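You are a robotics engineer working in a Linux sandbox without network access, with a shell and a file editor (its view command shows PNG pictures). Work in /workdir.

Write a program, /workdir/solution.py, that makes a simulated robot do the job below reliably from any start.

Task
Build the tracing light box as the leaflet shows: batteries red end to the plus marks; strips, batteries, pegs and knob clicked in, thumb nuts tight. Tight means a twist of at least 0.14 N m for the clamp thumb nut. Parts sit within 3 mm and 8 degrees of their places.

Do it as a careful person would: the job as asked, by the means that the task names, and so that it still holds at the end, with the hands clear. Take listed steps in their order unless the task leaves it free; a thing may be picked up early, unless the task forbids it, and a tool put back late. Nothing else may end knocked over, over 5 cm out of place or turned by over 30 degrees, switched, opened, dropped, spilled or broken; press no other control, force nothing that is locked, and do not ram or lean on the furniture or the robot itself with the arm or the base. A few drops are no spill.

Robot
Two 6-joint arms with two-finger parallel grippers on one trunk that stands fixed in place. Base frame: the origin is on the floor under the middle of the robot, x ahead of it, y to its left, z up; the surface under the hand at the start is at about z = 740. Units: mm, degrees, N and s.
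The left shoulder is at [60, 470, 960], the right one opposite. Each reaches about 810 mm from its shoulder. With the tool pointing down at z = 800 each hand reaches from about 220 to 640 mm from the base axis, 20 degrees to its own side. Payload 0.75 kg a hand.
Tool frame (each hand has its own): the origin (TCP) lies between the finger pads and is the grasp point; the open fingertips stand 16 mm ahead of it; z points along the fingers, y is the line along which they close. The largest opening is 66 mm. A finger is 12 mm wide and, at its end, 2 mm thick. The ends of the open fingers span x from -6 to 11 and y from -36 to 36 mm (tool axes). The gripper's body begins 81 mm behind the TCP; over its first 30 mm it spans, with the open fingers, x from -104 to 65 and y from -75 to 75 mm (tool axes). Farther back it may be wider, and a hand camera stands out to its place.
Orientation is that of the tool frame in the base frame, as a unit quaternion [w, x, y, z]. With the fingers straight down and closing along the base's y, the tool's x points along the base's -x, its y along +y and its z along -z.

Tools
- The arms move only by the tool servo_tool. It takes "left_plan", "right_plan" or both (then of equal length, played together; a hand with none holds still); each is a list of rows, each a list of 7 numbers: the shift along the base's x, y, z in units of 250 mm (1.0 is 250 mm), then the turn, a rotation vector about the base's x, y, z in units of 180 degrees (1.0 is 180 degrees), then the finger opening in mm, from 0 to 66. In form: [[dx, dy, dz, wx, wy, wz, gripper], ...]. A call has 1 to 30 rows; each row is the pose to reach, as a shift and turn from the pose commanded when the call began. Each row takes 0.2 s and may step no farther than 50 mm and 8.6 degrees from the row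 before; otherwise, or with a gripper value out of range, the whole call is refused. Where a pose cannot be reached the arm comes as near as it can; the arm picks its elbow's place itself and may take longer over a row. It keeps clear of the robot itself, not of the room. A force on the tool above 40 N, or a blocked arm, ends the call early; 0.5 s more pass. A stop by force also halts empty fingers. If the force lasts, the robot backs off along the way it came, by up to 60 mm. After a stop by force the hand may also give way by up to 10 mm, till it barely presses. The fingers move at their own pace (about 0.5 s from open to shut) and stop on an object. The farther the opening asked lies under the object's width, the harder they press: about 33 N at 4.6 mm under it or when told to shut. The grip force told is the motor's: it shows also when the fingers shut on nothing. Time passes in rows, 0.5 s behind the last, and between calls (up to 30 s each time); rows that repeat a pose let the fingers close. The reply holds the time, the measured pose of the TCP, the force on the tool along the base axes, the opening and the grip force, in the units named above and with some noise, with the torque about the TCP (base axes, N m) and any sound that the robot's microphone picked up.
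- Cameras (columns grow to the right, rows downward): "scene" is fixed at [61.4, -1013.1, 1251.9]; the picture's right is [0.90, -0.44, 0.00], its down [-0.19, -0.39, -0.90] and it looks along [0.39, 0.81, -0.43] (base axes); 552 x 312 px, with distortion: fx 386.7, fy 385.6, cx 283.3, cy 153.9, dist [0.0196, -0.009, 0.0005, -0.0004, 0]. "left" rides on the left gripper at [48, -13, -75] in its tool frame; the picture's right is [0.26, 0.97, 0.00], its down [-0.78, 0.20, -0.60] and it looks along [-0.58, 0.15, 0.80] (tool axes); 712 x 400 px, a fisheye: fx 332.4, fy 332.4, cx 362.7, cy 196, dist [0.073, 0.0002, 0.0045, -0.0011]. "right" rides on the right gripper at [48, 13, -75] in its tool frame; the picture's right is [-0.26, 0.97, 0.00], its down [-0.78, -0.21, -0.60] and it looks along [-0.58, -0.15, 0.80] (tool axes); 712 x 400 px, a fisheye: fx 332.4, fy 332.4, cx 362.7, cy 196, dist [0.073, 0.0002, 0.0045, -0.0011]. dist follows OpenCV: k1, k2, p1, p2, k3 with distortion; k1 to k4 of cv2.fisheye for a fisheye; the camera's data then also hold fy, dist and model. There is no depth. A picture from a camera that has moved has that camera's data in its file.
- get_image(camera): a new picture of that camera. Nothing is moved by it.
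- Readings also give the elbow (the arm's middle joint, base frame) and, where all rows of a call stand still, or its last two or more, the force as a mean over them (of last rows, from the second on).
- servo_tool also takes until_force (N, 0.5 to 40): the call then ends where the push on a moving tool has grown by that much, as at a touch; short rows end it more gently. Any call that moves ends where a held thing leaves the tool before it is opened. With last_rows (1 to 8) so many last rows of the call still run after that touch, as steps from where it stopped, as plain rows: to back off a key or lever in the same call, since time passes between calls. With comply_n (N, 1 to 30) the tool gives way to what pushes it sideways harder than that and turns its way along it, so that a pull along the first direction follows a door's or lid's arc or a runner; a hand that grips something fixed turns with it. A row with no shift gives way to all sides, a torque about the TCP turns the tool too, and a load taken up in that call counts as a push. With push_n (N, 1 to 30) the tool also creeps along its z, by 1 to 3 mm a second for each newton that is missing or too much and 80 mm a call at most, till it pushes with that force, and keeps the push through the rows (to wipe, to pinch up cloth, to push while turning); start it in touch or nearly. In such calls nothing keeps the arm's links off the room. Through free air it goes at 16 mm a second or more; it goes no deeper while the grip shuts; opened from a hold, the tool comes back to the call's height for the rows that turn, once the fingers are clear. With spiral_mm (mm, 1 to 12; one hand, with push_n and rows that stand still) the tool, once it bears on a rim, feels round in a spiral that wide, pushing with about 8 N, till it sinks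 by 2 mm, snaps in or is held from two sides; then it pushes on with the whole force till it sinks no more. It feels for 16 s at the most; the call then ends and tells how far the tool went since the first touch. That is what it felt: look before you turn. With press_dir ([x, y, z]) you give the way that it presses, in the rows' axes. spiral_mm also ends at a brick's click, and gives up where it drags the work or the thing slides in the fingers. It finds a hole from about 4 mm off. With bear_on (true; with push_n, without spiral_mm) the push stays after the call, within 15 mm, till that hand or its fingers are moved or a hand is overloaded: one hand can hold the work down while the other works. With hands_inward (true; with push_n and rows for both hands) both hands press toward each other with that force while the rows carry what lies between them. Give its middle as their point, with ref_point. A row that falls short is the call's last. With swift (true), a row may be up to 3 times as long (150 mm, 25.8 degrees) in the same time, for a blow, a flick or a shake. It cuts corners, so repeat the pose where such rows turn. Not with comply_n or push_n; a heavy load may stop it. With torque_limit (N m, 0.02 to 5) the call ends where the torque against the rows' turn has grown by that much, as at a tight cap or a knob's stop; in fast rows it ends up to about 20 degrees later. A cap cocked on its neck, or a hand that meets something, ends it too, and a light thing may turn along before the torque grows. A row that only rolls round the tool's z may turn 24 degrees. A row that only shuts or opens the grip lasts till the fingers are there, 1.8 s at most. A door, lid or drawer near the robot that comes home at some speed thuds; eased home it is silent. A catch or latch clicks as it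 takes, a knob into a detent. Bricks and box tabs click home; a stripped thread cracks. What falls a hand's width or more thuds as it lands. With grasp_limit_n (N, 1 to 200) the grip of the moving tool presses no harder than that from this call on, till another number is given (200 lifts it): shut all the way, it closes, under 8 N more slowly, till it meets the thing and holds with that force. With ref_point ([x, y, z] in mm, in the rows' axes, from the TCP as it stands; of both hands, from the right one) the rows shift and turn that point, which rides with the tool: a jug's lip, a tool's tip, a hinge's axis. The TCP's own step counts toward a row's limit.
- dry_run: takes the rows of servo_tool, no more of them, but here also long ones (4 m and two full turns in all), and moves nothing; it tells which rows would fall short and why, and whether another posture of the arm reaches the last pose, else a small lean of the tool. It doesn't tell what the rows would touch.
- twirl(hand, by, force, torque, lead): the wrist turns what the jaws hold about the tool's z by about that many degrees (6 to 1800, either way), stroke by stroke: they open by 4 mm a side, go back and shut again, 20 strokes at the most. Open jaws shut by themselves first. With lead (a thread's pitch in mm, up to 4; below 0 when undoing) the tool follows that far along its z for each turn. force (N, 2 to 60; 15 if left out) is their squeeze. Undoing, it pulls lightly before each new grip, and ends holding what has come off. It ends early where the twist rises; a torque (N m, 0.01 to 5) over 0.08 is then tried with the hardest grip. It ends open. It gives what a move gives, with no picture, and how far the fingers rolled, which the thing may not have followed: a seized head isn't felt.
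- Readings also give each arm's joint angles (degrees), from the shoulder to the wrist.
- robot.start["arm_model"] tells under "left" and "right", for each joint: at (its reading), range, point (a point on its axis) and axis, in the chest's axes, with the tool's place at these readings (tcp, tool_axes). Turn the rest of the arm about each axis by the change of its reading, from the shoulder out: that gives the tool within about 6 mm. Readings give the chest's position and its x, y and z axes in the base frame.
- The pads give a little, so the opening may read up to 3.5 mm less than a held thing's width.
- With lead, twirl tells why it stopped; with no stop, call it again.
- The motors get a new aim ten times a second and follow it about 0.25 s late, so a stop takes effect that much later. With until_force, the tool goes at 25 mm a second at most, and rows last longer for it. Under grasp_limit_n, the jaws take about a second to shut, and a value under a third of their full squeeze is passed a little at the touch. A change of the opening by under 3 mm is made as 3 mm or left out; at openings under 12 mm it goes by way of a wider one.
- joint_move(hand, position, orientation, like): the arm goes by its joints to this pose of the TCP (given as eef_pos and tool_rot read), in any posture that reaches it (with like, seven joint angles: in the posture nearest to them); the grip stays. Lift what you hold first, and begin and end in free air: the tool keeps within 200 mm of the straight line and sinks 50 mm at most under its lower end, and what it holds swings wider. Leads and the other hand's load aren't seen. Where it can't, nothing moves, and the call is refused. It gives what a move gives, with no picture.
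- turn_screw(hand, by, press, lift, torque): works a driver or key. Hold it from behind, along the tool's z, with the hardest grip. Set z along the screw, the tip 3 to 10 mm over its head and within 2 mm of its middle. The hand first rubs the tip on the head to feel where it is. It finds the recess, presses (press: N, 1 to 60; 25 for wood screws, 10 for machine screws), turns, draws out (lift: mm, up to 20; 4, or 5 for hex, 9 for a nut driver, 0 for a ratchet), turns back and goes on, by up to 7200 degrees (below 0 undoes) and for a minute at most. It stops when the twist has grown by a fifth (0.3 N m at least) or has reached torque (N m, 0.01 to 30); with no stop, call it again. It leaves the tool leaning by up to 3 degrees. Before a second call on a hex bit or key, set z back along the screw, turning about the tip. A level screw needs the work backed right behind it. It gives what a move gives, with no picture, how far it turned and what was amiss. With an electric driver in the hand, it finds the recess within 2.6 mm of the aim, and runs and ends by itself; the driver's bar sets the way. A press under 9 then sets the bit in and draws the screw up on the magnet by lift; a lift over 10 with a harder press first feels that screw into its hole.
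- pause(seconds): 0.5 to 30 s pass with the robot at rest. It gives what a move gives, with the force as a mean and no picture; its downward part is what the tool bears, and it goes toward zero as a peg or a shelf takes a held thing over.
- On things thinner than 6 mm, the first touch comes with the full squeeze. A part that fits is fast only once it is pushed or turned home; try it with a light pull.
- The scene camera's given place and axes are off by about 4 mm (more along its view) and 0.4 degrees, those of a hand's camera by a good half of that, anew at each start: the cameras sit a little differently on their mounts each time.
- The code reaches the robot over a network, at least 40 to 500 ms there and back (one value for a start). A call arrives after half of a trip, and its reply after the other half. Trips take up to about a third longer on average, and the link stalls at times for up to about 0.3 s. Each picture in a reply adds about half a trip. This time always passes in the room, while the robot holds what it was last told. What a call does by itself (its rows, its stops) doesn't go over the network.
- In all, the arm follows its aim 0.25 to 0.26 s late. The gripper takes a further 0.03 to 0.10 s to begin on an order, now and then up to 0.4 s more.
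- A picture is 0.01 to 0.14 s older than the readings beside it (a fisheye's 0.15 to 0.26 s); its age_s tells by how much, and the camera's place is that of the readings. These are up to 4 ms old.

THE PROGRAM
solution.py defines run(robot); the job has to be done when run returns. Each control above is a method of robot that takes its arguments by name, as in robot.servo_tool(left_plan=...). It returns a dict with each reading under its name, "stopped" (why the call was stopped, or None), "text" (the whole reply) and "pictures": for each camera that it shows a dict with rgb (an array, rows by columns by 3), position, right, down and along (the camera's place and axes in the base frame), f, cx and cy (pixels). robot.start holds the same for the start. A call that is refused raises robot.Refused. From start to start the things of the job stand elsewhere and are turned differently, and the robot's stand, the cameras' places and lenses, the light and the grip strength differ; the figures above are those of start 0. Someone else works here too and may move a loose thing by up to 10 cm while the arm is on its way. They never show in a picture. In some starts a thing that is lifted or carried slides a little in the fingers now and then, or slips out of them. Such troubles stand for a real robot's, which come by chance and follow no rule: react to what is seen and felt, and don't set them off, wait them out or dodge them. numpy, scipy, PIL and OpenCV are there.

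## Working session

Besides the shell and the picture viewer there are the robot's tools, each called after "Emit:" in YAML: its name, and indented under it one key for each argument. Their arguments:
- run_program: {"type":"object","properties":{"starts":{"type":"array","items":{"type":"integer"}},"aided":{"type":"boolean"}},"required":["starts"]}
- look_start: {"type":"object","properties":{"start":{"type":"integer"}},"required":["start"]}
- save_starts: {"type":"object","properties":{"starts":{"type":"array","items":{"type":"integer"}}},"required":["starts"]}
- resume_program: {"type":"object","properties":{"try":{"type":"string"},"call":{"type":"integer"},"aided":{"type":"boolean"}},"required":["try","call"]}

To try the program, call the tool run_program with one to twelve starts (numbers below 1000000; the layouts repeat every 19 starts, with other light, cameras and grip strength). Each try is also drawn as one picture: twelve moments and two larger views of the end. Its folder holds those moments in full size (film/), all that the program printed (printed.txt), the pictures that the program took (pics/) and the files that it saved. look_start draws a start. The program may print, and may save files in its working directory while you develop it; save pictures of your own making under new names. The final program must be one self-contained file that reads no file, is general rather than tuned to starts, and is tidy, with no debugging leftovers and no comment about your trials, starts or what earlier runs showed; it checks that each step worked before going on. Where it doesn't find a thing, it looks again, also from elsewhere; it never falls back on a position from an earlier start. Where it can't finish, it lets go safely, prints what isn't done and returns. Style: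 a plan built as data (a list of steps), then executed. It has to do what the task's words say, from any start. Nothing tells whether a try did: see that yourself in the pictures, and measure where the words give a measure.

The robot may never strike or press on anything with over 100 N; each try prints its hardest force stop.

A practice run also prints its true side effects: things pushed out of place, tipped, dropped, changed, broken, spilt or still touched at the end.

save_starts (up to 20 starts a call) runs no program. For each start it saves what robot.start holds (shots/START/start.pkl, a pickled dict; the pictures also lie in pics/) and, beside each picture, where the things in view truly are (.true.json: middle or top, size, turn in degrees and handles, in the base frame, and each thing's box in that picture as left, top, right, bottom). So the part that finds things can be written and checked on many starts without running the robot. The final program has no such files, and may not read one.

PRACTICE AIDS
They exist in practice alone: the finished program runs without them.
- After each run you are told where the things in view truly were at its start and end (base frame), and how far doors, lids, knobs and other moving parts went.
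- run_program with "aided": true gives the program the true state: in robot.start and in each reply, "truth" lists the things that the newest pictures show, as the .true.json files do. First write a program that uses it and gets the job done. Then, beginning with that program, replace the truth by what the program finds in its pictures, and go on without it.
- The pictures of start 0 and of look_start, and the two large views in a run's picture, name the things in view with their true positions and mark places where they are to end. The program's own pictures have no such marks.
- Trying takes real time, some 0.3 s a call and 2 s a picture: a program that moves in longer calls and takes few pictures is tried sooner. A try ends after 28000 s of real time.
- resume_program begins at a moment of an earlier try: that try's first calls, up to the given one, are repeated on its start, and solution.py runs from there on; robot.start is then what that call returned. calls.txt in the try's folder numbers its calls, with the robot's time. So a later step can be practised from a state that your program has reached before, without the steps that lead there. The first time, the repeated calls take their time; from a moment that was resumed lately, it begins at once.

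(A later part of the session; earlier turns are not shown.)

```bash
cd /workdir; cat src/f_rig.py src/g_arm.py
```

```text
# ----------------------------------------------------------------------------------------------
# What is known of the robot's errors and of its place at the board
# ----------------------------------------------------------------------------------------------

class Calibration:
    """A Kalman filter. For each arm: joint offsets, joint play and camera mount; then the base's pose."""

    OFFSET = np.array([1.0, 1.0, 1.0, 2.2, 2.2, 2.2])
    PLAY = np.array([0.08, 0.05, 0.05, 0.15, 0.12, 0.15])
    MOUNT = np.array([2.0, 2.0, 2.0, 0.2, 0.2, 0.2])
    BASE = np.array([40.0, 40.0, 8.0, 0.05, 0.05, 5.0])
    FIRST = dict(left=0, right=18)

    def __init__(self):
        self.base = pose((0, 0, -749))
        self.state = np.zeros(42)
        self.spread = np.diag(np.r_[np.tile(np.r_[self.OFFSET, self.PLAY, self.MOUNT], 2), self.BASE] ** 2)

    def offsets(self, side, state=None):
        own = (self.state if state is None else state)[self.FIRST[side]:]
        return own[:6] + own[6:12]

    def mount(self, side, state=None):
        return moved(camera_mount(side), (self.state if state is None else state)[self.FIRST[side] + 12:][:6])

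    def base_pose(self, state=None):
        return moved(HERE, (self.state if state is None else state)[36:]) @ self.base

    def tool(self, side, joints, told, state=None):
        """The tool's pose at the board, from its joint angles and its pose as told."""
        bent = links(side, joints + self.offsets(side, state))[0] @ inv(links(side, joints)[0])
        return self.base_pose(state) @ bent @ told

    def camera(self, side, joints, told, state=None):
        return self.tool(side, joints, told, state) @ self.mount(side, state)

    def board_slopes(self, side, joints, told):
        """How the board seems to step in a picture for a change of each entry of the state."""
        here = self.camera(side, joints, told)
        slopes = np.zeros((6, 42))
        for k in np.r_[self.FIRST[side]:self.FIRST[side] + 18, 36:42]:
            there = self.camera(side, joints, told, self.state + 1e-3 * np.eye(42)[k])
            slopes[:, k] = gap(HERE, here @ inv(there)) / 1e-3
        return slopes

    def learn(self, slopes, step, information):
        """Takes in a step that was fitted with this filter's own spread as its prior."""
        gain = self.spread @ slopes.T
        prior = slopes @ gain
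        self.state = self.state + gain @ np.linalg.solve(prior, step)
        self.spread = self.spread - gain @ np.linalg.solve(np.eye(6) + information @ prior, information) @ gain.T
        self.spread = (self.spread + self.spread.T) / 2

    def arm_moved(self, side, change):
        """The play in the joints is the less known the farther they have turned."""
        own = self.FIRST[side] + 6 + np.arange(6)
        kept = np.ones(42)
        kept[own] = np.exp(-(np.abs(change) + 0.2 * np.abs(change).max()) / 8)
        self.state *= kept
        self.spread *= np.outer(kept, kept)
        self.spread[own, own] += self.PLAY ** 2 * (1 - kept[own] ** 2)

    def board_moved(self, by, degrees):
        self.spread[36:, 36:] += np.diag(np.array([by, by, 0, 0, 0, degrees]) ** 2)


def is_mat(rgb):
    r, g, b = np.moveaxis(rgb, -1, 0)
    return (g > 1.1 * r + 3) & (g > 1.02 * b) & (g > 45)


def rough_board(pictures):
    """The board's pose in the pictures' frame to a few centimetres, from where they show the green mat."""
    cell, size = 6, 260
    votes, seen = np.zeros((size, size), np.float32), np.zeros((size, size), np.float32)
    centre = np.mean([p.pose[:2, 3] for p in pictures], 0)
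    ground = np.dstack([*np.meshgrid(*[(np.arange(size) - size / 2) * cell] * 2), np.zeros((size, size))])
    ground[..., :2] += centre
    for picture in pictures:
        pixels = picture.project(ground)
        shown = picture.shows(pixels) & (np.linalg.norm(ground - picture.pose[:3, 3], axis=2) < 2.5 * picture.pose[2, 3])
        votes += shown * np.where(is_mat(picture.colours(pixels)), 1.0, -0.6)
        seen += shown
    best = (0.0, None)
    for yaw in range(-24, 25, 3):
        x, y, _ = np.moveaxis((ground - np.r_[centre, 0])[50:-50, 50:-50] @ rot(Z, yaw), -1, 0)
        mat = (x > MAT_X[0]) & (x < MAT_X[1]) & (y > MAT_Y[0]) & (y < MAT_Y[1])
        template = (mat & ~((np.abs(x) < 85) & (y > -180) & (y < 95))).astype(np.float32)
        _, score, _, at = cv2.minMaxLoc(cv2.matchTemplate(votes / np.maximum(seen, 1), template, cv2.TM_CCORR))
        if score > best[0]:
            best = score, pose(np.r_[centre + (np.array(at) - 50) * cell, 0], rot(Z, yaw))
    return best[1] if best[0] > 300 else None


def finger_step(picture, mount, opening, spread):
    """The step of the camera's mount that lays the fingers' edges on those in the picture, with its information."""
    along = [np.linspace(0.04, 0.85, 22), np.linspace(0.2, 0.8, 8), np.linspace(0.04, 0.85, 22)]
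    points = np.vstack([a + (b - a) * u[:, None] for (a, b), u in zip(FINGER_EDGES, along)])
    runs = np.repeat(unit(FINGER_EDGES[:, 1] - FINGER_EDGES[:, 0]), [len(u) for u in along], axis=0)
    ahead, inner = (np.vstack(both_fingers(p, opening)) for p in (points + 0.3 * runs, np.tile((3, 3, 3), (len(points), 1))))
    points = np.vstack(both_fingers(points, opening))
    step, information = np.zeros(6), np.zeros((6, 6))
    for reach in (18, 9, 4, 2):
        def pixels_at(where, change):
            return picture.pixel(apply(inv(moved(mount, step + change)), where))
        pixels = pixels_at(points, 0)
        normal = unit(pixels_at(ahead, 0) - pixels)[:, ::-1] * (1, -1)
        normal *= np.sign(((pixels - pixels_at(inner, 0)) * normal).sum(1))[:, None]
        steps = np.arange(-reach - 2, reach + 2.1, 0.25)
        grey = picture.colours(pixels[:, None] + steps[:, None] * normal[:, None]).mean(2).clip(1) + 60
        rise = np.log(grey[:, 8:] / grey[:, :-8]) * (grey[:, :-8] < 190)
        near = np.exp(-0.5 * ((np.arange(rise.shape[1]) - rise.argmax(1)[:, None]) / 5) ** 2)
        share = near * np.maximum(grey[:, 8:] - grey[:, :-8], 0) ** 2
        offset = (share * steps[4:-4]).sum(1) / (share.sum(1) + 1e-9)
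        slopes = np.column_stack([((pixels_at(points, 0.01 * e) - pixels) * normal).sum(1) / 0.01 for e in np.eye(6)])
        change, information, like = settle(slopes, offset[:, None], 1.0 * (rise.max(1) > 0.2)[:, None], np.linalg.inv(spread),
                                           -step, np.zeros((1, 6)), np.geomspace(reach / 1.5, 0.8, 6))
        step = step + change
    return (step, information) if like.mean() > 0.55 else None
# ----------------------------------------------------------------------------------------------
# Moving a soft arm
# ----------------------------------------------------------------------------------------------

STIFFNESS = np.array([3700.0, 3900.0, 3600.0, 1000.0, 1000.0, 1000.0])   # N mm for a degree
ROW_UNITS = np.array([250, 250, 250, 180, 180, 180])
REACH, LEAST_PITCH, OPEN = 603.0, 6.0, 66.0


def give(side, joints):
    """By how many degrees each joint sags under the arm's weight, and how far friction holds it back."""
    tool, elbow, wrist, axes = links(side, joints)
    hand = wrist + 100 * tool[:3, 2]

    def torque(joint, pivot, at):
        return axes[joint] @ np.cross(at - pivot, -Z)
    sag = np.array([0, 0.00245 * torque(1, shoulder(side), hand), 0.0019 * torque(2, elbow, hand),
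                    0.005 * torque(3, wrist, hand), 0.005 * torque(4, wrist, hand), 0])
    return sag, np.array([0.31, 0.12, 0.26, 0.15, 0.12, 0.15]) + np.array([0, 0.5, 0.25, 0.2, 0.2, 0]) * np.abs(sag)


def eased(count):
    u = np.arange(1, count + 1) / count
    return u * u * (3 - 2 * u)


class Arm:
    """One arm. Poses are those of the tool at the board; joint angles are as the arm reads them."""

    def __init__(self, robot, calibration, side):
        self.robot, self.calibration, self.side = robot, calibration, side
        self.joints, self.command, self.anchored, self.held, self.hold = None, None, False, None, None
        self.take(robot.start)
        self.jaws = min(OPEN, round(self.opening))

    def take(self, reply):
        def read(name):
            return reply[f"{self.side}_{name}"]
        joints = np.delete(np.array(read("joint angles"), float), 2)
        if self.joints is not None:
            self.calibration.arm_moved(self.side, joints - self.joints)
        self.joints, self.opening, self.reply = joints, read("opening"), reply
        self.told = pose(read("eef_pos"), Rotation.from_quat(np.roll(read("tool_rot"), -1)).as_matrix())
        self.wrench = np.r_[read("contact_force"), read("ft_torque")]

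    @property
    def tool(self):
        return self.calibration.tool(self.side, self.joints, self.told)

    def tool_at(self, joints):
        return self.calibration.base_pose() @ links(self.side, joints + self.calibration.offsets(self.side))[0]

    def leeway(self, tools):
        """For tool poses: the joint angles, and the mm or degrees that they leave to the nearest limit."""
        offsets = self.calibration.offsets(self.side)
        joints, stretch = postures(self.side, inv(self.calibration.base_pose()) @ tools)
        joints = joints - offsets
        spare = np.minimum(joints - JOINT_LOW, JOINT_HIGH - joints).min(-1)
        return joints, np.minimum(np.minimum(spare, joints[..., 4] - LEAST_PITCH), np.minimum(REACH - stretch, 1.5 * (joints[..., 2] - 20)))

    def solve(self, tool, spare=4.0):
        """The joint angles for a tool pose, or None where the arm cannot take it."""
        joints, leeway = self.leeway(tool)
        return joints if leeway > spare else None

    def exact_joints(self):
        """The joint angles, more finely than they are read."""
        slopes = jacobian(self.side, self.joints)[:3, :3]
        miss = self.told[:3, 3] - links(self.side, self.joints)[0][:3, 3]
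        return self.joints + np.r_[np.linalg.solve(slopes.T @ slopes + 4 * np.eye(3), slopes.T @ miss), 0, 0, 0]

    def bend(self, joints, force, torque=(0, 0, 0), at=None):
        """How far the motors' aim must lie beyond these angles for the tool to press so (N, N mm)."""
        tool = self.tool_at(joints)
        torque = torque + np.cross(np.zeros(3) if at is None else at - tool[:3, 3], force)
        to_base = self.calibration.base_pose()[:3, :3]
        return np.r_[np.degrees(np.asarray(force, float) @ to_base), torque @ to_base] @ jacobian(self.side, joints) / STIFFNESS

    def aim(self, joints, way=0):
        """What the motors must be told for the arm to come to these angles, each joint moving its way."""
        sag, band = give(self.side, joints)
        return joints - sag + way * band

    def anchor(self):
        """Gives the motors a known aim at which the arm stays where it is."""
        self.command = self.aim(self.exact_joints())
        tool = links(self.side, self.command)[0]
        try:
            self.take(self.robot.joint_move(hand=self.side, position=tool[:3, 3].tolist(),
                                            orientation=np.roll(Rotation.from_matrix(tool[:3, :3]).as_quat(), 1).tolist(),
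                                            like=np.insert(self.command, 2, 0).tolist()))
            self.anchored = True
        except self.robot.Refused:
            self.anchored = False

    def send(self, aims, jaws=None, **options):
        """Plays aims for the motors, a row each or more; tells whether they all ran."""
        jaws = np.broadcast_to(self.jaws if jaws is None else jaws, len(aims))
        rows, last = [], self.command
        for aim, width in zip(aims, jaws):
            step = gap(links(self.side, last)[0], links(self.side, aim)[0])
            count = int(max(norm(step[:3]) / 44, norm(step[3:]) / 7.8) / (3 if options.get("swift") else 1)) + 1
            rows += [(last + (aim - last) * (k + 1) / count, float(width)) for k in range(count)]
            last = aim
        for first in range(0, len(rows), 30):
            part, start = rows[first:first + 30], links(self.side, self.command)[0]
            plan = [(gap(start, links(self.side, aim)[0]) / ROW_UNITS).tolist() + [width] for aim, width in part]
            self.take(self.robot.servo_tool(**{self.side + "_plan": plan}, **options))
            self.command, self.jaws = part[-1]
            if self.reply["stopped"] or "out of reach" in self.reply["text"]:
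                self.anchor()
                return False
        return True

    def leading(self, path, start):
        """The aims that take the arm along a path of joint angles, and the way in which each joint arrives."""
        aims, last, way = [], start, np.zeros(6)
        for joints in path:
            moving = np.abs(joints - last) > 0.025
            way, last = np.where(moving, np.sign(joints - last), way), np.where(moving, joints, last)
            aims.append(self.aim(joints, way))
        return aims, way

    def follow(self, path, jaws=None, **options):
        """Goes along a path of joint angles and comes to rest at its end; tells whether nothing stopped it."""
        aims, way = self.leading(path, self.exact_joints())
        return self.send(aims + [aims[-1]] * 2 + [self.aim(path[-1], 0.3 * way)], jaws, **options)

    def sweep(self, corners, speed=30.0):
        """Joint angles along straight lines in joint space, about speed mm a row, easing in and out."""
        corners = np.array([self.exact_joints(), *corners])
        lengths = [max(norm(jacobian(self.side, (a + b) / 2)[:3] @ (b - a)), 4 * np.abs(b - a).max(), 1e-6)
                   for a, b in zip(corners, corners[1:])]
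        marks = np.r_[0, np.cumsum(lengths)]
        at = eased(int(marks[-1] / speed) + 2) * marks[-1]
        return np.column_stack([np.interp(at, marks, column) for column in corners.T])

    def line(self, start, end, count):
        """Joint angles along a straight line of the tool; None where that leaves the arm's reach."""
        path = [self.solve(moved(start, gap(start, end) * u), 0) for u in eased(count)]
        return None if any(joints is None for joints in path) else np.array(path)

    def glide(self, end, speed=8.0, jaws=None):
        """Moves the tool in a straight line, about speed mm a row."""
        step = gap(self.tool, end)
        path = self.line(self.tool, end, int(max(norm(step[:3]), 2.5 * norm(step[3:])) / speed) + 2)
        if path is None:
            raise Trouble("a place is out of reach")
        return self.follow(path, jaws)

    def miss(self, tool):
        """From the fingertips to where they are in this tool pose."""
        return apply(tool, TIP) - apply(self.tool, TIP)

    def set_jaws(self, width, **options):
        self.send([self.command] * 2, width, **options)
```

```bash
cd /workdir; cat src/i_find.py
```

```text
# ----------------------------------------------------------------------------------------------
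# Finding the parts
# ----------------------------------------------------------------------------------------------

CELL = 2.0
MAP_X, MAP_Y = np.arange(-250, 290, CELL), np.arange(-640, 520, CELL)
MAP = np.dstack(np.meshgrid(MAP_X, MAP_Y, indexing="ij"))
LEAFLET = Shape([block((-3, 0), (-210, 210), (0, 297), "white"), block((-1, 120), (-205, 205), (0, 60), "white")], 50)
LEAFLET_LEAN = 20


def ramp(value, zero, one):
    return np.clip((value - zero) / (one - zero), 0, 1)


def paint_images(picture):
    """For each paint, how much each pixel looks like it, from 0 to 1, judged against what lies around."""
    rgb = picture.image
    r, g, b = np.moveaxis(rgb, -1, 0)
    top = np.maximum(np.maximum(r, g), b) + 8
    ruddy, yellow = (r - g) / top, (g - b) / top
    rows, columns = top.shape
    pixels = np.dstack(np.meshgrid(np.arange(1.5, columns, 4), np.arange(1.5, rows, 4)))
    _, solid, normal = (scene := Scene([(BOARD, HERE)])).cast(picture.pose[:3, 3], picture.rays(pixels).reshape(-1, 3))
    behind = scene.looks(solid, normal)[0].reshape(pixels.shape[:2])

    def whole(small):
        return cv2.resize(small.astype(np.float32), (columns, rows))

    def table_mean(image):
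        use = ((behind == PAINT["table"]) & picture.free[1::4, 1::4] & (np.abs(yellow[1::4, 1::4] - 0.15) < 0.17)).astype(np.float32)
        return whole(cv2.GaussianBlur(use * image[1::4, 1::4], (0, 0), 9) / (cv2.GaussianBlur(use, (0, 0), 9) + 1e-6))
    mat, wood = whole(behind == PAINT["mat"]), whole(ndimage.binary_dilation(behind == PAINT["wood"]))
    table = whole(behind == PAINT["table"])
    warm = table * np.maximum(table_mean(ruddy + yellow), 0.07) + wood * (1 - table) * 0.3 + (1 - table) * (1 - wood) * 0.4
    pale = ramp((ruddy + yellow) / warm, 0.75, 0.45) * ramp(ruddy, -0.11, -0.05)
    least = np.maximum(0.16 + 0.16 * wood, table * (table_mean(ruddy) + 0.1))
    glare = mat * (1 - wood) * ramp(g, 205, 235) * ramp(ruddy, -0.04, 0)
    return dict(
        blue=ramp(yellow, -0.1, -0.2),
        red=ramp(ruddy, 0.3, 0.5) * ramp(yellow, 0.16, 0.08),
        orange=np.maximum(ramp(ruddy - least, 0, 0.09) * ramp(yellow, 0.08, 0.16) * ramp(yellow - ruddy, 0.16, 0.08),
                          mat * (1 - wood) * ramp(r, 244, 252) * ramp(ruddy, 0.08, 0.14) * ramp(yellow, 0.4, 0.33)),
        brass=np.maximum(ramp(yellow - 0.1 * (1 - mat), 0.17, 0.28) * ramp(yellow - ruddy, 0.06, 0.16), 0.6 * glare),
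        black=ramp(top, 165, 120) * ramp(np.maximum(np.abs(ruddy), np.abs(ruddy + yellow)), 0.2, 0.1) * ramp(ruddy, -0.15, -0.09),
        led=ramp(yellow - table * table_mean(yellow), 0.04, 0.12) * ramp(ruddy, 0.14, 0.08) * ramp(ruddy, -0.1, -0.05) * ramp(g, 120, 160),
        white=pale * ramp(top, 115, 160), grey=pale * ramp(top, 60, 90))


def likeness(picture, paints, pixels):
    """How much the picture looks like any of these paints at the pixels."""
    if picture.paints is None:
        picture.paints = {name: (255 * image).astype(np.uint8) for name, image in paint_images(picture).items()}
    grid = np.asarray(pixels, np.float32).reshape(len(pixels), -1, 2)
    found = [cv2.remap(picture.paints[name], grid[..., 0], grid[..., 1], cv2.INTER_LINEAR) for name in paints]
    return np.max(found, axis=0).reshape(pixels.shape[:-1]) / 255


def height_map(bodies):
    """The level of the broad surfaces of these bodies over the map's cells."""
    scene, heights = Scene(bodies), np.full(MAP.shape[:2], TABLE_LEVEL, np.float32)
    for middle, reach in zip(scene.middle, scene.extent):
        if min(reach[:2]) > 8:
            under = np.ix_(np.abs(MAP_X - middle[0]) <= reach[0], np.abs(MAP_Y - middle[1]) <= reach[1])
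            heights[under] = np.maximum(heights[under], middle[2] + reach[2])
    return heights


HEIGHTS = height_map([(BOARD, HERE)])


def paint_map(pictures, paints, heights):
    """How much each cell of the map, at these heights, looks like the paints, and whether it was seen."""
    ground = np.dstack([MAP, heights])
    total, weight = np.zeros(heights.shape), np.zeros(heights.shape)
    for picture in pictures:
        eye = picture.pose[:3, 3]
        near = tuple(slice(*np.searchsorted(axis, (at - 2 * eye[2], at + 2 * eye[2]))) for axis, at in zip((MAP_X, MAP_Y), eye))
        if ground[near].size:
            pixels, ray = picture.project(ground[near]), ground[near] - eye
            steep = picture.shows(pixels) * ramp(-unit(ray)[..., 2], 0.45, 0.95) ** 2 * (250 / np.linalg.norm(ray, axis=2)) ** 2
            total[near] += steep * likeness(picture, paints, pixels)
            weight[near] += steep
    return (total / np.maximum(weight, 1e-3)).astype(np.float32), (weight > 0.01).astype(np.float32)


def find_leaflet(pictures):
    """The pose of the leaflet's stand, by its lower edge."""
    pale, seen = paint_map(pictures, ("grey",), np.full(MAP.shape[:2], TABLE_LEVEL))
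    pale = (pale - 0.4) * seen * (MAP[..., 0] > MAT_X[1])
    grid, best = np.dstack(np.meshgrid(np.arange(-50, 51), np.arange(-120, 121), indexing="ij")) * CELL, (0, None)
    for yaw in range(-16, 17, 2):
        x, y = np.moveaxis(grid @ rot(Z, yaw)[:2, :2], -1, 0)
        template = ((np.abs(y) < 208) & (np.abs(x) < 20)) * np.sign(x) - ((np.abs(np.abs(y) - 220) < 12) & (x > 0) & (x < 20))
        _, score, _, (j, i) = cv2.minMaxLoc(cv2.filter2D(pale, -1, template.astype(np.float32), borderType=cv2.BORDER_CONSTANT))
        if score > best[0]:
            best = score, pose((MAP_X[i], MAP_Y[j], TABLE_LEVEL), rot(Z, yaw) @ rot(Y, LEAFLET_LEAN))
    return best[1] if best[0] > 500 else None


def candidates(kind, pictures, heights, allowed):
    """Places and headings, best first, where the pictures show a patch of the kind's size and paints."""
    length, width, tall = np.ptp(kind.shape.skin @ kind.rests[0][0].T, axis=0)
    patch, seen = paint_map(pictures, [name for name in kind.paints if name != "grey"], heights + kind.raised + 0.7 * tall)
    half = int(np.hypot(length, width) / 2 / CELL) + 12
    grid = np.dstack(np.meshgrid(*[np.arange(-half, half + 1) * CELL] * 2, indexing="ij"))
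    responses, yaws = [], np.arange(0, 180, 6) if max(length, width) > 40 else np.arange(0, 180, 45)
    for yaw in yaws:
        out = (np.abs(grid @ rot(Z, yaw)[:2, :2]) - (length / 2, width / 2)).max(2)
        inner, ring = (cv2.filter2D(patch, -1, k) / np.maximum(cv2.filter2D(seen, -1, k), least) for mask, least in
                       ((out < -0.5, 0.7), ((out > 5) & (out < 15), 0.3)) for k in [(mask / mask.sum()).astype(np.float32)])
        responses.append(inner - 1.3 * ring)
    best = np.max(responses, axis=0) * allowed
    peaks = np.argwhere((best == ndimage.maximum_filter(best, 7)) & (best > 0.17))
    return [(np.r_[MAP[i, j], heights[i, j] + kind.raised], yaws[np.argmax([r[i, j] for r in responses])])
            for i, j in sorted(peaks, key=lambda peak: -best[tuple(peak)])]


def evidence(kind, T, views):
    """How well the colours in the views bear out a part at this pose (up to 1), and the shift that they suggest."""
    score, shift, weight = 0.0, np.zeros(3), 0.0
    for picture, others in views:
        outline = picture.project(apply(T, kind.shape.skin))
        scale = picture.focal[0] / norm(T[:3, 3] - picture.pose[:3, 3])
        step = max(np.sqrt(cv2.contourArea(cv2.convexHull(outline.astype(np.float32))) / 350), 0.9)
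        margin = int(max((7 if kind.shape.size < 20 else 4) * scale / step, 2))
        low = np.maximum(outline.min(0) - margin * step, 0)
        high = np.minimum(outline.max(0) + margin * step, picture.free.shape[::-1])
        if (high - low < 2 * step).any():
            continue
        pixels = np.dstack(np.meshgrid(np.arange(low[0], high[0], step), np.arange(low[1], high[1], step)))
        hull = np.zeros(pixels.shape[:2], np.uint8)
        cv2.fillConvexPoly(hull, cv2.convexHull(np.round((outline - low) / step).astype(np.int32)), 1)
        pixels = pixels[(cv2.dilate(hull, np.ones((2 * margin + 1,) * 2, np.uint8)) > 0) & picture.shows(pixels)]
        scene = Scene([(kind.shape, T)] + others)
        _, solid, normal = scene.cast(picture.pose[:3, 3], picture.rays(pixels))
        paint, own = scene.looks(solid, normal)[0], (solid >= 0) & (solid < scene.first[1])
        painted = np.isin(paint, [PAINT[name] for name in kind.paints])
        counted = own & (painted | (normal[:, 2] > 0.7) & (paint == PAINT["alloy"]))
        if counted.sum() > 10:
            inside = likeness(picture, kind.paints, pixels)
            for name in {"blue", "red"} & set(kind.paints):
                inside = np.where(paint == PAINT[name], likeness(picture, [name], pixels), inside)
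            around = ~own & ~painted & ~np.isin(paint, (PAINT["alloy"], PAINT["hole"]))
            outside = likeness(picture, [name for name in kind.paints if name not in ("led", "grey")], pixels)
            sharp = counted.sum() * (step / scale) ** 2 * min(scale, 2.5) ** 2
            score += sharp * (inside[counted].sum() - 0.7 * outside[around].sum()) / counted.sum()
            share = np.where(own | around, outside, 0) + 1e-6
            middles = picture.on_level(np.array([pixels[own].mean(0), share @ pixels / share.sum()]), T[2, 3])
            shift += sharp * (middles[1] - middles[0])
            weight += sharp
    return score / max(weight, 1e-9), shift / max(weight, 1e-9)


def marked(kind, T, views):
    """How well the views show a small part's LEDs or hole where this pose has them, from -1 to 1; 0 if hidden."""
    shape = kind.shape
    marks = np.flatnonzero(np.isin(shape.paint, (PAINT["led"], PAINT["hole"])))
    if len(marks) == 0 or shape.size > 60:
        return 0.0
    leds = shape.paint[marks[0]] == PAINT["led"]
    around = np.array([(np.cos(a), np.sin(a), 0) for a in np.arange(8) * np.pi / 4])
    votes = [0.0]
    for (picture, others), face in itertools.product(views, BOTH):
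        eye = picture.pose[:3, 3]
        sharp = face * unit(eye - T[:3, 3]) @ T[:3, 2] * picture.focal[0] / norm(eye - T[:3, 3])
        if sharp < 0.3:
            continue
        height = (shape.high if face > 0 else shape.low)[2] * Z
        spots = shape.middle[marks] * (1, 1, 0) if leds else 1.6 * around
        points = apply(T, np.vstack([spots, spots + (5, 0, 0) if leds else 6.5 * around]) + height)
        depth = Scene([(shape, T)] + others).cast(eye, unit(points - eye))[0]
        pixels = picture.project(points)
        clear = (picture.shows(pixels) & (depth > np.linalg.norm(points - eye, axis=1) - 1.5)).reshape(2, -1).all(0)
        if clear.sum() >= 3:
            spot, side = picture.colours(pixels).reshape(2, -1, 3)[:, clear] + 10
            contrast = (np.median(side[:, 2] / side[:, 1] - spot[:, 2] / spot[:, 1]) / 0.05 if leds
                        else (1 - spot.mean() / side.mean()) / 0.1)
            there = abs(shape.middle[marks[0], 2] + face * shape.half[marks[0], 2] - height[2]) < 1
            votes.append((np.clip(contrast - 1, -1, 1) if there else np.clip(1 - contrast, -1, 0)) * min(sharp, 1))
    return float(np.clip(max(votes) + min(votes), -1, 1))


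def lying_spread(place, lift, lean, turn):
    return np.diag(np.array([place, place, lift, lean, lean, turn], float) ** 2)


def askew(kind, T):
    """By how many degrees a part is off the nearest of the ways in which it lies on a level surface."""
    if kind.round:
        return min(abs(angle(T[:3, 2], Z) - angle(s * axes[:, 2], Z)) for axes, _ in kind.rests for s in BOTH)
    return min(angle(T[2, :3], s * axes[2]) for axes, _ in kind.rests for s in BOTH)


def on_flat_ground(kind, T):
    """Whether a part at this pose has nothing but level mat or table under it."""
    under = apply(T, kind.shape.skin * 1.1)
    under[:, 2] = level(under) + 4
    return not kind.raised and np.ptp(under[:, 2]) == 0 and Scene([(FITTINGS, HERE)]).distance(under, 5).min() > 2


def worth_of(kind, fit, views):
    return (evidence(kind, fit.pose, views)[0] + 0.6 * fit.match + 0.25 * marked(kind, fit.pose, views)
            - 0.003 * askew(kind, fit.pose) - 0.03 * (fit.pose[2, 2] < -0.7))


def identify(kind, spot, yaw, views):
    """The best account of a part lying near a spot, of all the ways it can lie: its worth and its fit."""
    guesses, long = [], kind.shape.size > 20
    for rest, (axes, period) in enumerate(kind.rests):
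        for turn in yaw + np.arange(0, max(period, 1), 180 if long else 30):
            lying = rot(Z, turn) @ axes
            points = kind.shape.skin @ lying.T
            T = pose(spot - np.r_[(points.min(0) + points.max(0))[:2] / 2, points[:, 2].min()], lying)
            score, shift = evidence(kind, T, views[:2])
            guess = score, T, rest
            if not long:
                guess = max(guess, (evidence(kind, shifted(T, shift), views[:2])[0], shifted(T, shift), rest), key=lambda g: g[0])
            guesses.append(guess)
    guesses.sort(key=lambda guess: -guess[0])
    tried, best = [], (-1.0, None)
    for score, T, rest in guesses:
        if tried and (score < max(0.1, guesses[0][0] - 0.3) or tried.count(rest) >= (2 if long else 3)):
            continue
        tried.append(rest)
        lift, lean = (0.8, 1.5) if on_flat_ground(kind, T) else (4, 7)
        fit = fit_body(views, kind.shape, T, lying_spread(4 if long else 2, lift, lean, 6 if long else 12), (10, 4), None, 24)
        best = max(best, (worth_of(kind, fit, views), fit), key=lambda entry: entry[0])
    return best


def best_views(pictures, point, size, others, count=3):
    """Those of the pictures that show most of what lies about a point."""
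    around = point + size * np.array([(np.cos(a), np.sin(a), 0) for a in np.arange(8) * np.pi / 4] + [(0, 0, 0)])
    merits = []
    for picture in pictures:
        ray = point - picture.pose[:3, 3]
        merits.append(picture.shows(picture.project(around)).mean() ** 2 * ramp(-unit(ray)[2], 0.1, 0.8) / norm(ray))
    return [(pictures[k], others) for k in np.argsort(merits)[::-1][:count] if merits[k] > 0.1 * max(merits)]


def search(wanted, pictures, bodies, heights, allowed):
    """The parts that the pictures show besides the given bodies; wanted: so many of each of some like kinds."""
    found, failures, total = [], 0, sum(wanted.values())
    for spot, yaw in candidates(KINDS[next(iter(wanted))], pictures, heights, allowed):
        others = bodies + [(KINDS[name].shape, fit.pose) for _, name, fit in (max(accounts) for accounts in found)]
        if Scene(others).distance(spot[None] + (0, 0, 5))[0] < 1.5:
            continue
        views = best_views(pictures, spot + (0, 0, 5), KINDS[next(iter(wanted))].shape.size, others)
        accounts = [(worth, name, fit) for name in wanted for worth, fit in [identify(KINDS[name], spot, yaw, views)]]
        if max(accounts)[0] > 0.62 and Scene(others).distance(max(accounts)[2].pose[None, :3, 3])[0] > 1:
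            found.append(accounts)
        else:
            failures += 1
        if sum(max(accounts)[0] > 1.0 for accounts in found) >= total or len(found) + failures >= total + 5:
            break
    found = sorted(found, key=lambda accounts: -max(accounts)[0])[:total]
    names = [k for k, count in enumerate(wanted.values()) for _ in range(count)]
    choice = max(set(itertools.permutations(names, len(found))), key=lambda c: sum(a[k][0] for a, k in zip(found, c)))
    return [Thing(name, fit.pose, worth) for worth, name, fit in (accounts[k] for accounts, k in zip(found, choice))]
```

```bash
cd /workdir; cat src/j_plan.py
```

```text
# ----------------------------------------------------------------------------------------------
# Choosing how to hold a part
# ----------------------------------------------------------------------------------------------

DEPTHS = {7.0: 0.0, 5.5: 0.0, 4.0: 0.15, 2.5: 0.6, 1.0: 1.2, -0.5: 1.9, -2.0: 2.8}   # fingertips beyond the middle: cost
PLAYS = {6.5: 0.0, 3.5: 0.5}                                                            # room for each finger: cost
HOVER = 32.0


@cache
def grips(name):
    """All the ways of holding a kind of part: the tool's poses in its frame, the widths and the costs."""
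    kind, found = KINDS[name], []
    for line, width, middle, cost in kind.pinches:
        for sign, turn in itertools.product((1,) if kind.round and line is X else BOTH,
                                            (0,) if kind.round and line is Z else np.arange(0, 360, 5)):
            z = rot(line, turn) @ np.roll(line, 1)
            axes = frame(z, np.cross(sign * line, z))
            found += [(pose(middle - axes @ (TIP - depth * Z), axes), width, cost + extra) for depth, extra in DEPTHS.items()]
    tools, widths, costs = (np.array(column) for column in zip(*found))
    cameras = tools @ pose(CAMERA_PLACE, frame(CAMERA_VIEW, Y))
    seen = (kind.shape.skin[::3] - cameras[:, None, :3, 3]) @ cameras[:, :3, :3]
    unseen = (np.abs(seen[..., 0]) > 1.6 * seen[..., 2]) | (np.abs(seen[..., 1]) > 0.68 * seen[..., 2])
    return tools, widths, costs + 3 * unseen.mean(1)


def twins(kind, T):
    return T @ np.array([pose(axes=axes) for axes in kind.twins])


def tilt_of(tools):
    return np.degrees(np.arccos(np.clip(-tools[..., 2, 2], -1, 1)))


def floor_room(tools, widths):
    """Roughly how far the hand stays above the bare mat and table."""
    tips = tools[..., :3, :3] @ TIP + tools[..., :3, 3]
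    lowest_tip = tips[..., 2] - 4.8 * np.abs(tools[..., 2, 0]) - (widths / 2 + 2) * np.abs(tools[..., 2, 1])
    lowest_body = (tools[..., 2, :3] @ BODY_CORNERS.T).min(-1) + tools[..., 2, 3] - BODY_MARGIN
    return np.minimum(lowest_tip - level(tips), lowest_body - TABLE_LEVEL)


def ease(arm, tools, widths, spare=5):
    """How awkward these tool poses are for an arm; infinite where it cannot take them or the table is in the way."""
    cost = np.full(tools.shape[:-2], np.inf)
    near = tools[..., 2, 2] < -0.5
    tools = tools[near]
    joints, leeway = arm.leeway(tools)
    awkward = ((tilt_of(tools) / 38) ** 2 + (joints[:, 5] / 150) ** 2 + (joints[:, 3] / 100) ** 2
               + 2.5 * ramp(leeway, 22, 5) ** 2 + 0.6 * ramp(joints[:, 4], 35, 10)
               + 1.5 * ramp(-tools[:, 2, :3] @ CAMERA_VIEW, 0.55, 0.1) ** 2)
    cost[near] = np.where((leeway > spare) & (floor_room(tools, np.broadcast_to(widths, near.shape)[near]) > 0.4), awkward, np.inf)
    return cost


def cramped(room):
    return 0.16 * np.maximum(3.0 - room, 0) ** 2


def way_out(tool):
    """The steepest way up in which the open fingers slide off what lies between them."""
    return unit(Z - tool[2, 1] * tool[:3, 1])


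def upper_finger(tool):
    """The way to the higher of the two fingers; it shrinks to nothing where they are level."""
    return tool[:3, 1] * np.clip(tool[2, 1] / 0.3, -1, 1)


class Site:
    """The choices of an arm for one part at some poses: costs by pose and grip, made truer on demand."""

    def __init__(self, arm, name, poses, others, chosen=slice(None), leaning=False, twists=(0,)):
        self.lying, self.twist = np.repeat(poses, len(twists), axis=0), np.tile(np.abs(twists), len(poses))
        poses = np.array([moved(T, np.r_[0, 0, 0, 0, 0, twist]) for T in poses for twist in twists]) if any(twists) else poses
        self.arm, self.shape, self.poses, self.others = arm, KINDS[name].shape, poses, others
        self.grips, self.widths, self.own_cost = (column[chosen] for column in grips(name))
        self.leaning = np.broadcast_to(leaning, len(poses))
        self.cost = np.full((len(poses), len(self.grips)), np.inf)
        m, g = np.nonzero(poses[:, 2, :3] @ self.grips[:, :3, 2].T < -0.5)
        self.cost[m, g] = ease(arm, poses[m] @ self.grips[g], self.widths[g]) + self.twist[m] / 6
        self.jaws, self.scenes, self.around = np.zeros(self.cost.shape), {}, Scene(others)

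    def also(self, motion):
        """Strikes out the choices at which the arm could not go on with this motion of the part."""
        m, g = np.nonzero(np.isfinite(self.cost))
        stuck = self.arm.leeway(motion @ self.poses[m] @ self.grips[g])[1] < 4
        self.cost[m[stuck], g[stuck]] = np.inf
        return self

    def sift(self):
        """Strikes out at once the choices at which the ends of the fingers would meet something."""
        m, g = np.nonzero(np.isfinite(self.cost))
        if len(m):
            half = (self.widths[g] / 2 + min(PLAYS) + 0.15 * self.twist[m])[:, None, None] * Y
            ends, tools = finger_rings([0, 9, 27]).reshape(-1, 3) + half, self.poses[m] @ self.grips[g]
            points = np.concatenate([ends, ends * (1, -1, 1)], 1) @ tools[:, :3, :3].transpose(0, 2, 1) + tools[:, None, :3, 3]
            blocked = self.around.distance(points.reshape(-1, 3), 1).reshape(len(m), -1).min(1) < 0.4
            self.cost[m[blocked], g[blocked]] = np.inf
        return self

    def check(self, m, g):
        """Looks for room for the hand at one choice; tells whether that had been done before."""
        if self.jaws[m, g]:
            return True
        if m not in self.scenes:
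            self.scenes[m] = Scene(self.others + ([] if self.leaning[m] else [(self.shape, self.lying[m])]))
        scene, tool, best = self.scenes[m], self.poses[m] @ self.grips[g], (np.inf, OPEN)
        if hand_room(self.around, tool, self.widths[g], 4) < 0.4:
            self.cost[m, g] = np.inf
            return False
        for play, extra in PLAYS.items():
            jaws = self.widths[g] + 2 * play + 0.3 * self.twist[m]
            opened = shifted(tool, play * upper_finger(tool)) if self.leaning[m] else tool
            room = hand_room(scene, opened, jaws, 4)
            if room > 0.4 and hand_room(scene, shifted(opened, 12 * way_out(tool)), jaws, 4) > 0.4:
                best = min(best, (extra + cramped(room), jaws))
            if best[0] < 0.5:
                break
        self.cost[m, g] += best[0]
        self.jaws[m, g] = best[1]
        return False

    def varied(self, count):
        """The best grips that have room here, no two of them much alike, with their costs."""
        found, left = [], np.zeros(len(self.widths))
        for _ in range(900):
            total = self.own_cost + self.cost.min(0) + left
            g = total.argmin()
            if np.isinf(total[g]) or len(found) == count:
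                break
            if self.check(self.cost[:, g].argmin(), g):
                found.append((g, total[g]))
                same = np.einsum("gij,ij->g", self.grips[:, :3, :3], self.grips[g, :3, :3]) > 2.985
                left[same & (np.linalg.norm(self.grips[:, :3, 3] - self.grips[g, :3, 3], axis=1) < 12)] = np.inf
        return np.array([g for g, _ in found], int), np.array([cost for _, cost in found])


@dataclass
class Move:
    """One arm takes a part with one grip and brings it to a pose."""
    cost: float
    arm: Arm
    grip: np.ndarray     # the tool in the part's frame
    width: float
    start: np.ndarray
    end: np.ndarray
    jaws: tuple          # the openings at the start and at the end
    choice: int          # which of the poses offered the end is
    lying: np.ndarray = None     # how the part will lie, if it is only laid down
    onward: float = 0.0          # and the cost of going on from there


def cheapest(start, end):
    """The best move from one site to another, or None."""
    for _ in range(500):
        total = start.own_cost + start.cost.min(0) + end.cost.min(0)
        g = total.argmin()
        if np.isinf(total[g]):
            break
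        m, n = start.cost[:, g].argmin(), end.cost[:, g].argmin()
        if start.check(m, g) and end.check(n, g):
            return Move(total[g], start.arm, start.grips[g], start.widths[g], start.poses[m], end.poses[n],
                        (start.jaws[m, g], end.jaws[n, g]), n)
    return None


def goal(arm, name, target, others):
    """The site of a part's place."""
    site = Site(arm, name, twins(KINDS[name], target), others).also(pose(25 * Z))
    if name == "nut":
        site.also(target @ pose(axes=rot(Z, -45)) @ inv(target))
    site.cost *= 1.4
    return site.sift()


def direct_move(arms, thing, target, others):
    """The best way of taking a part straight to its place, or None."""
    moves = [cheapest(Site(arm, thing.name, twins(thing.kind, thing.pose), others).sift(), goal(arm, thing.name, target, others))
             for arm in arms]
    return min(filter(None, moves), key=lambda move: move.cost, default=None)


def set_down(kind, place, axes):
    """The pose of a part with these axes that touches the mat at a place."""
    return pose(np.r_[place[:2], -(kind.shape.skin @ axes[2]).min()], axes)


@cache
def leans(name, rest):
    """The turns from a way of lying out of which a part falls back into it, each with a cost."""
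    kind, found = KINDS[name], [(np.eye(3), 0.0)]
    axes = kind.rests[rest][0]
    for line in (X, -X, Y, -Y):
        heights = np.array([set_down(kind, X, rot(line, a) @ axes)[2, 3] for a in range(60)])
        tipping = int(np.argmax(np.diff(heights[::2], append=-1) < 0)) * 2
        if heights.max() - heights[0] > 1 and heights[tipping] - heights[0] < 6:
            found += [(rot(line, a), 0.4 + a / 30) for a in {min(tipping - 4, 40), min(tipping - 12, 30), min(tipping - 22, 18)} if a > 8]
    return found


def free_spots(others):
    """Places on the mat with room about them, spread all over it."""
    places = np.array([(x, y, 3.0) for x in np.arange(MAT_X[0] + 25, MAT_X[1] - 20, 8) for y in np.arange(MAT_Y[0] + 25, MAT_Y[1] - 20, 8)])
    room = Scene(others).distance(places, 45)
    found = []
    while room.max() > 16:
        found.append(places[room.argmax()])
        room[np.linalg.norm(places - found[-1], axis=1) < 45] = 0
    return found


def resting_places(arms, thing, target, others):
    """Ways of laying a part on the mat: which rest, the pose, and what it costs to go on from there."""
    kind, standing = thing.kind, [(FITTINGS, HERE)] + [body for body in others if body[0] not in (BOARD, TABLE)]
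    scene, found = Scene(standing), []
    for spot, (rest, (axes, period)) in itertools.product(free_spots(standing), enumerate(kind.rests)):
        for turn in np.arange(0, max(period, 1), 20):
            T = set_down(kind, spot, rot(Z, turn) @ axes)
            outline = apply(T, kind.shape.skin[::3])
            room = scene.distance(outline, 20).min() if kind.shape.size > 20 else scene.distance(T[None, :3, 3], 40)[0] - kind.shape.size
            if room > 7 and (level(outline + 0.2 * (outline - spot)) == 0).all():
                found.append((rest, T, 1.5 * ramp(room, 20, 7)))
    rests, poses, cost_of_room = (np.array(column) for column in zip(*found))
    middle = np.mean([apply(arm.calibration.base_pose(), shoulder(arm.side)) for arm in arms], axis=0) + 280 * X
    onward = 25 + 12 * (poses[:, 2, 2] < -0.7) + 6 * (rests > 0) + np.linalg.norm((poses[:, :3, 3] - middle)[:, :2], axis=1) / 40
    for arm, rest in itertools.product(arms, set(rests)):
        site, own = goal(arm, thing.name, target, others), rests == rest
        tools = twins(kind, set_down(kind, X, kind.rests[rest][0]))[:, None] @ site.grips
        lying_cost = np.where(floor_room(tools, site.widths + 8) > 0.4, (tilt_of(tools) / 38) ** 2, np.inf)
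        site.cost += lying_cost.min(0)
        for g, cost in zip(*site.varied(8)):
            for twin in twins(kind, HERE)[np.isfinite(lying_cost[:, g])]:
                there = ease(arm, poses[own] @ (twin @ site.grips[g]), site.widths[g] + 8, 9)
                onward[own] = np.minimum(onward[own], there + cost - lying_cost[:, g].min())
    return rests, poses, cost_of_room + onward


def detour(arms, thing, target, others):
    """The best move that lays a part down where it can be taken better, or None."""
    kind, options = thing.kind, []
    rests, lying, onward = resting_places(arms, thing, target, others)
    for arm in arms:
        start, twists = twins(kind, thing.pose), (0, -15, 15, -30, 30) if kind.shape.size < 30 else (0, -12, 12)
        chosen = Site(arm, thing.name, start, others, twists=twists).sift().varied(22)[0]
        if not len(chosen):
            continue
        far = np.linalg.norm(lying[:, :3, 3] - apply(arm.calibration.base_pose(), shoulder(arm.side)), axis=1)
        rank = onward + np.maximum(far - 560, 0) / 25
        offers = []
        for k in np.concatenate([order[rests[order] == rest][:50] for order in [rank.argsort()] for rest in set(rests)]):
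            about = lying[k, :3, :3] @ kind.rests[rests[k]][0].T
            for lean, cost in leans(thing.name, rests[k]):
                T = set_down(kind, lying[k, :3, 3], about @ lean @ kind.rests[rests[k]][0])
                offers += [(k, twin, cost) for twin in twins(kind, T)[::3 if kind.round else 1]]
        which, poses, costs = (np.array(column) for column in zip(*offers))
        end = Site(arm, thing.name, poses, others, chosen, costs > 0)
        end.cost += (costs + onward[which])[:, None]
        move = cheapest(Site(arm, thing.name, start, others, chosen, twists=twists).sift(), end)
        if move:
            move.lying, move.onward = lying[which[move.choice]], onward[which[move.choice]]
            options.append(move)
    return min(options, key=lambda move: move.cost, default=None)


def next_move(arms, thing, target, others, choosy):
    """Straight to the place, or by a detour where that cannot be or (if choosy) is clearly the harder way."""
    direct = direct_move(arms, thing, target, others)
    if direct and (direct.cost < 5.5 or not choosy):
        return direct
    around = detour(arms, thing, target, others)
    if direct and around and direct.cost < 1.5 + around.onward + 0.3 * (around.cost - around.onward):
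        return direct
    return around or direct
```

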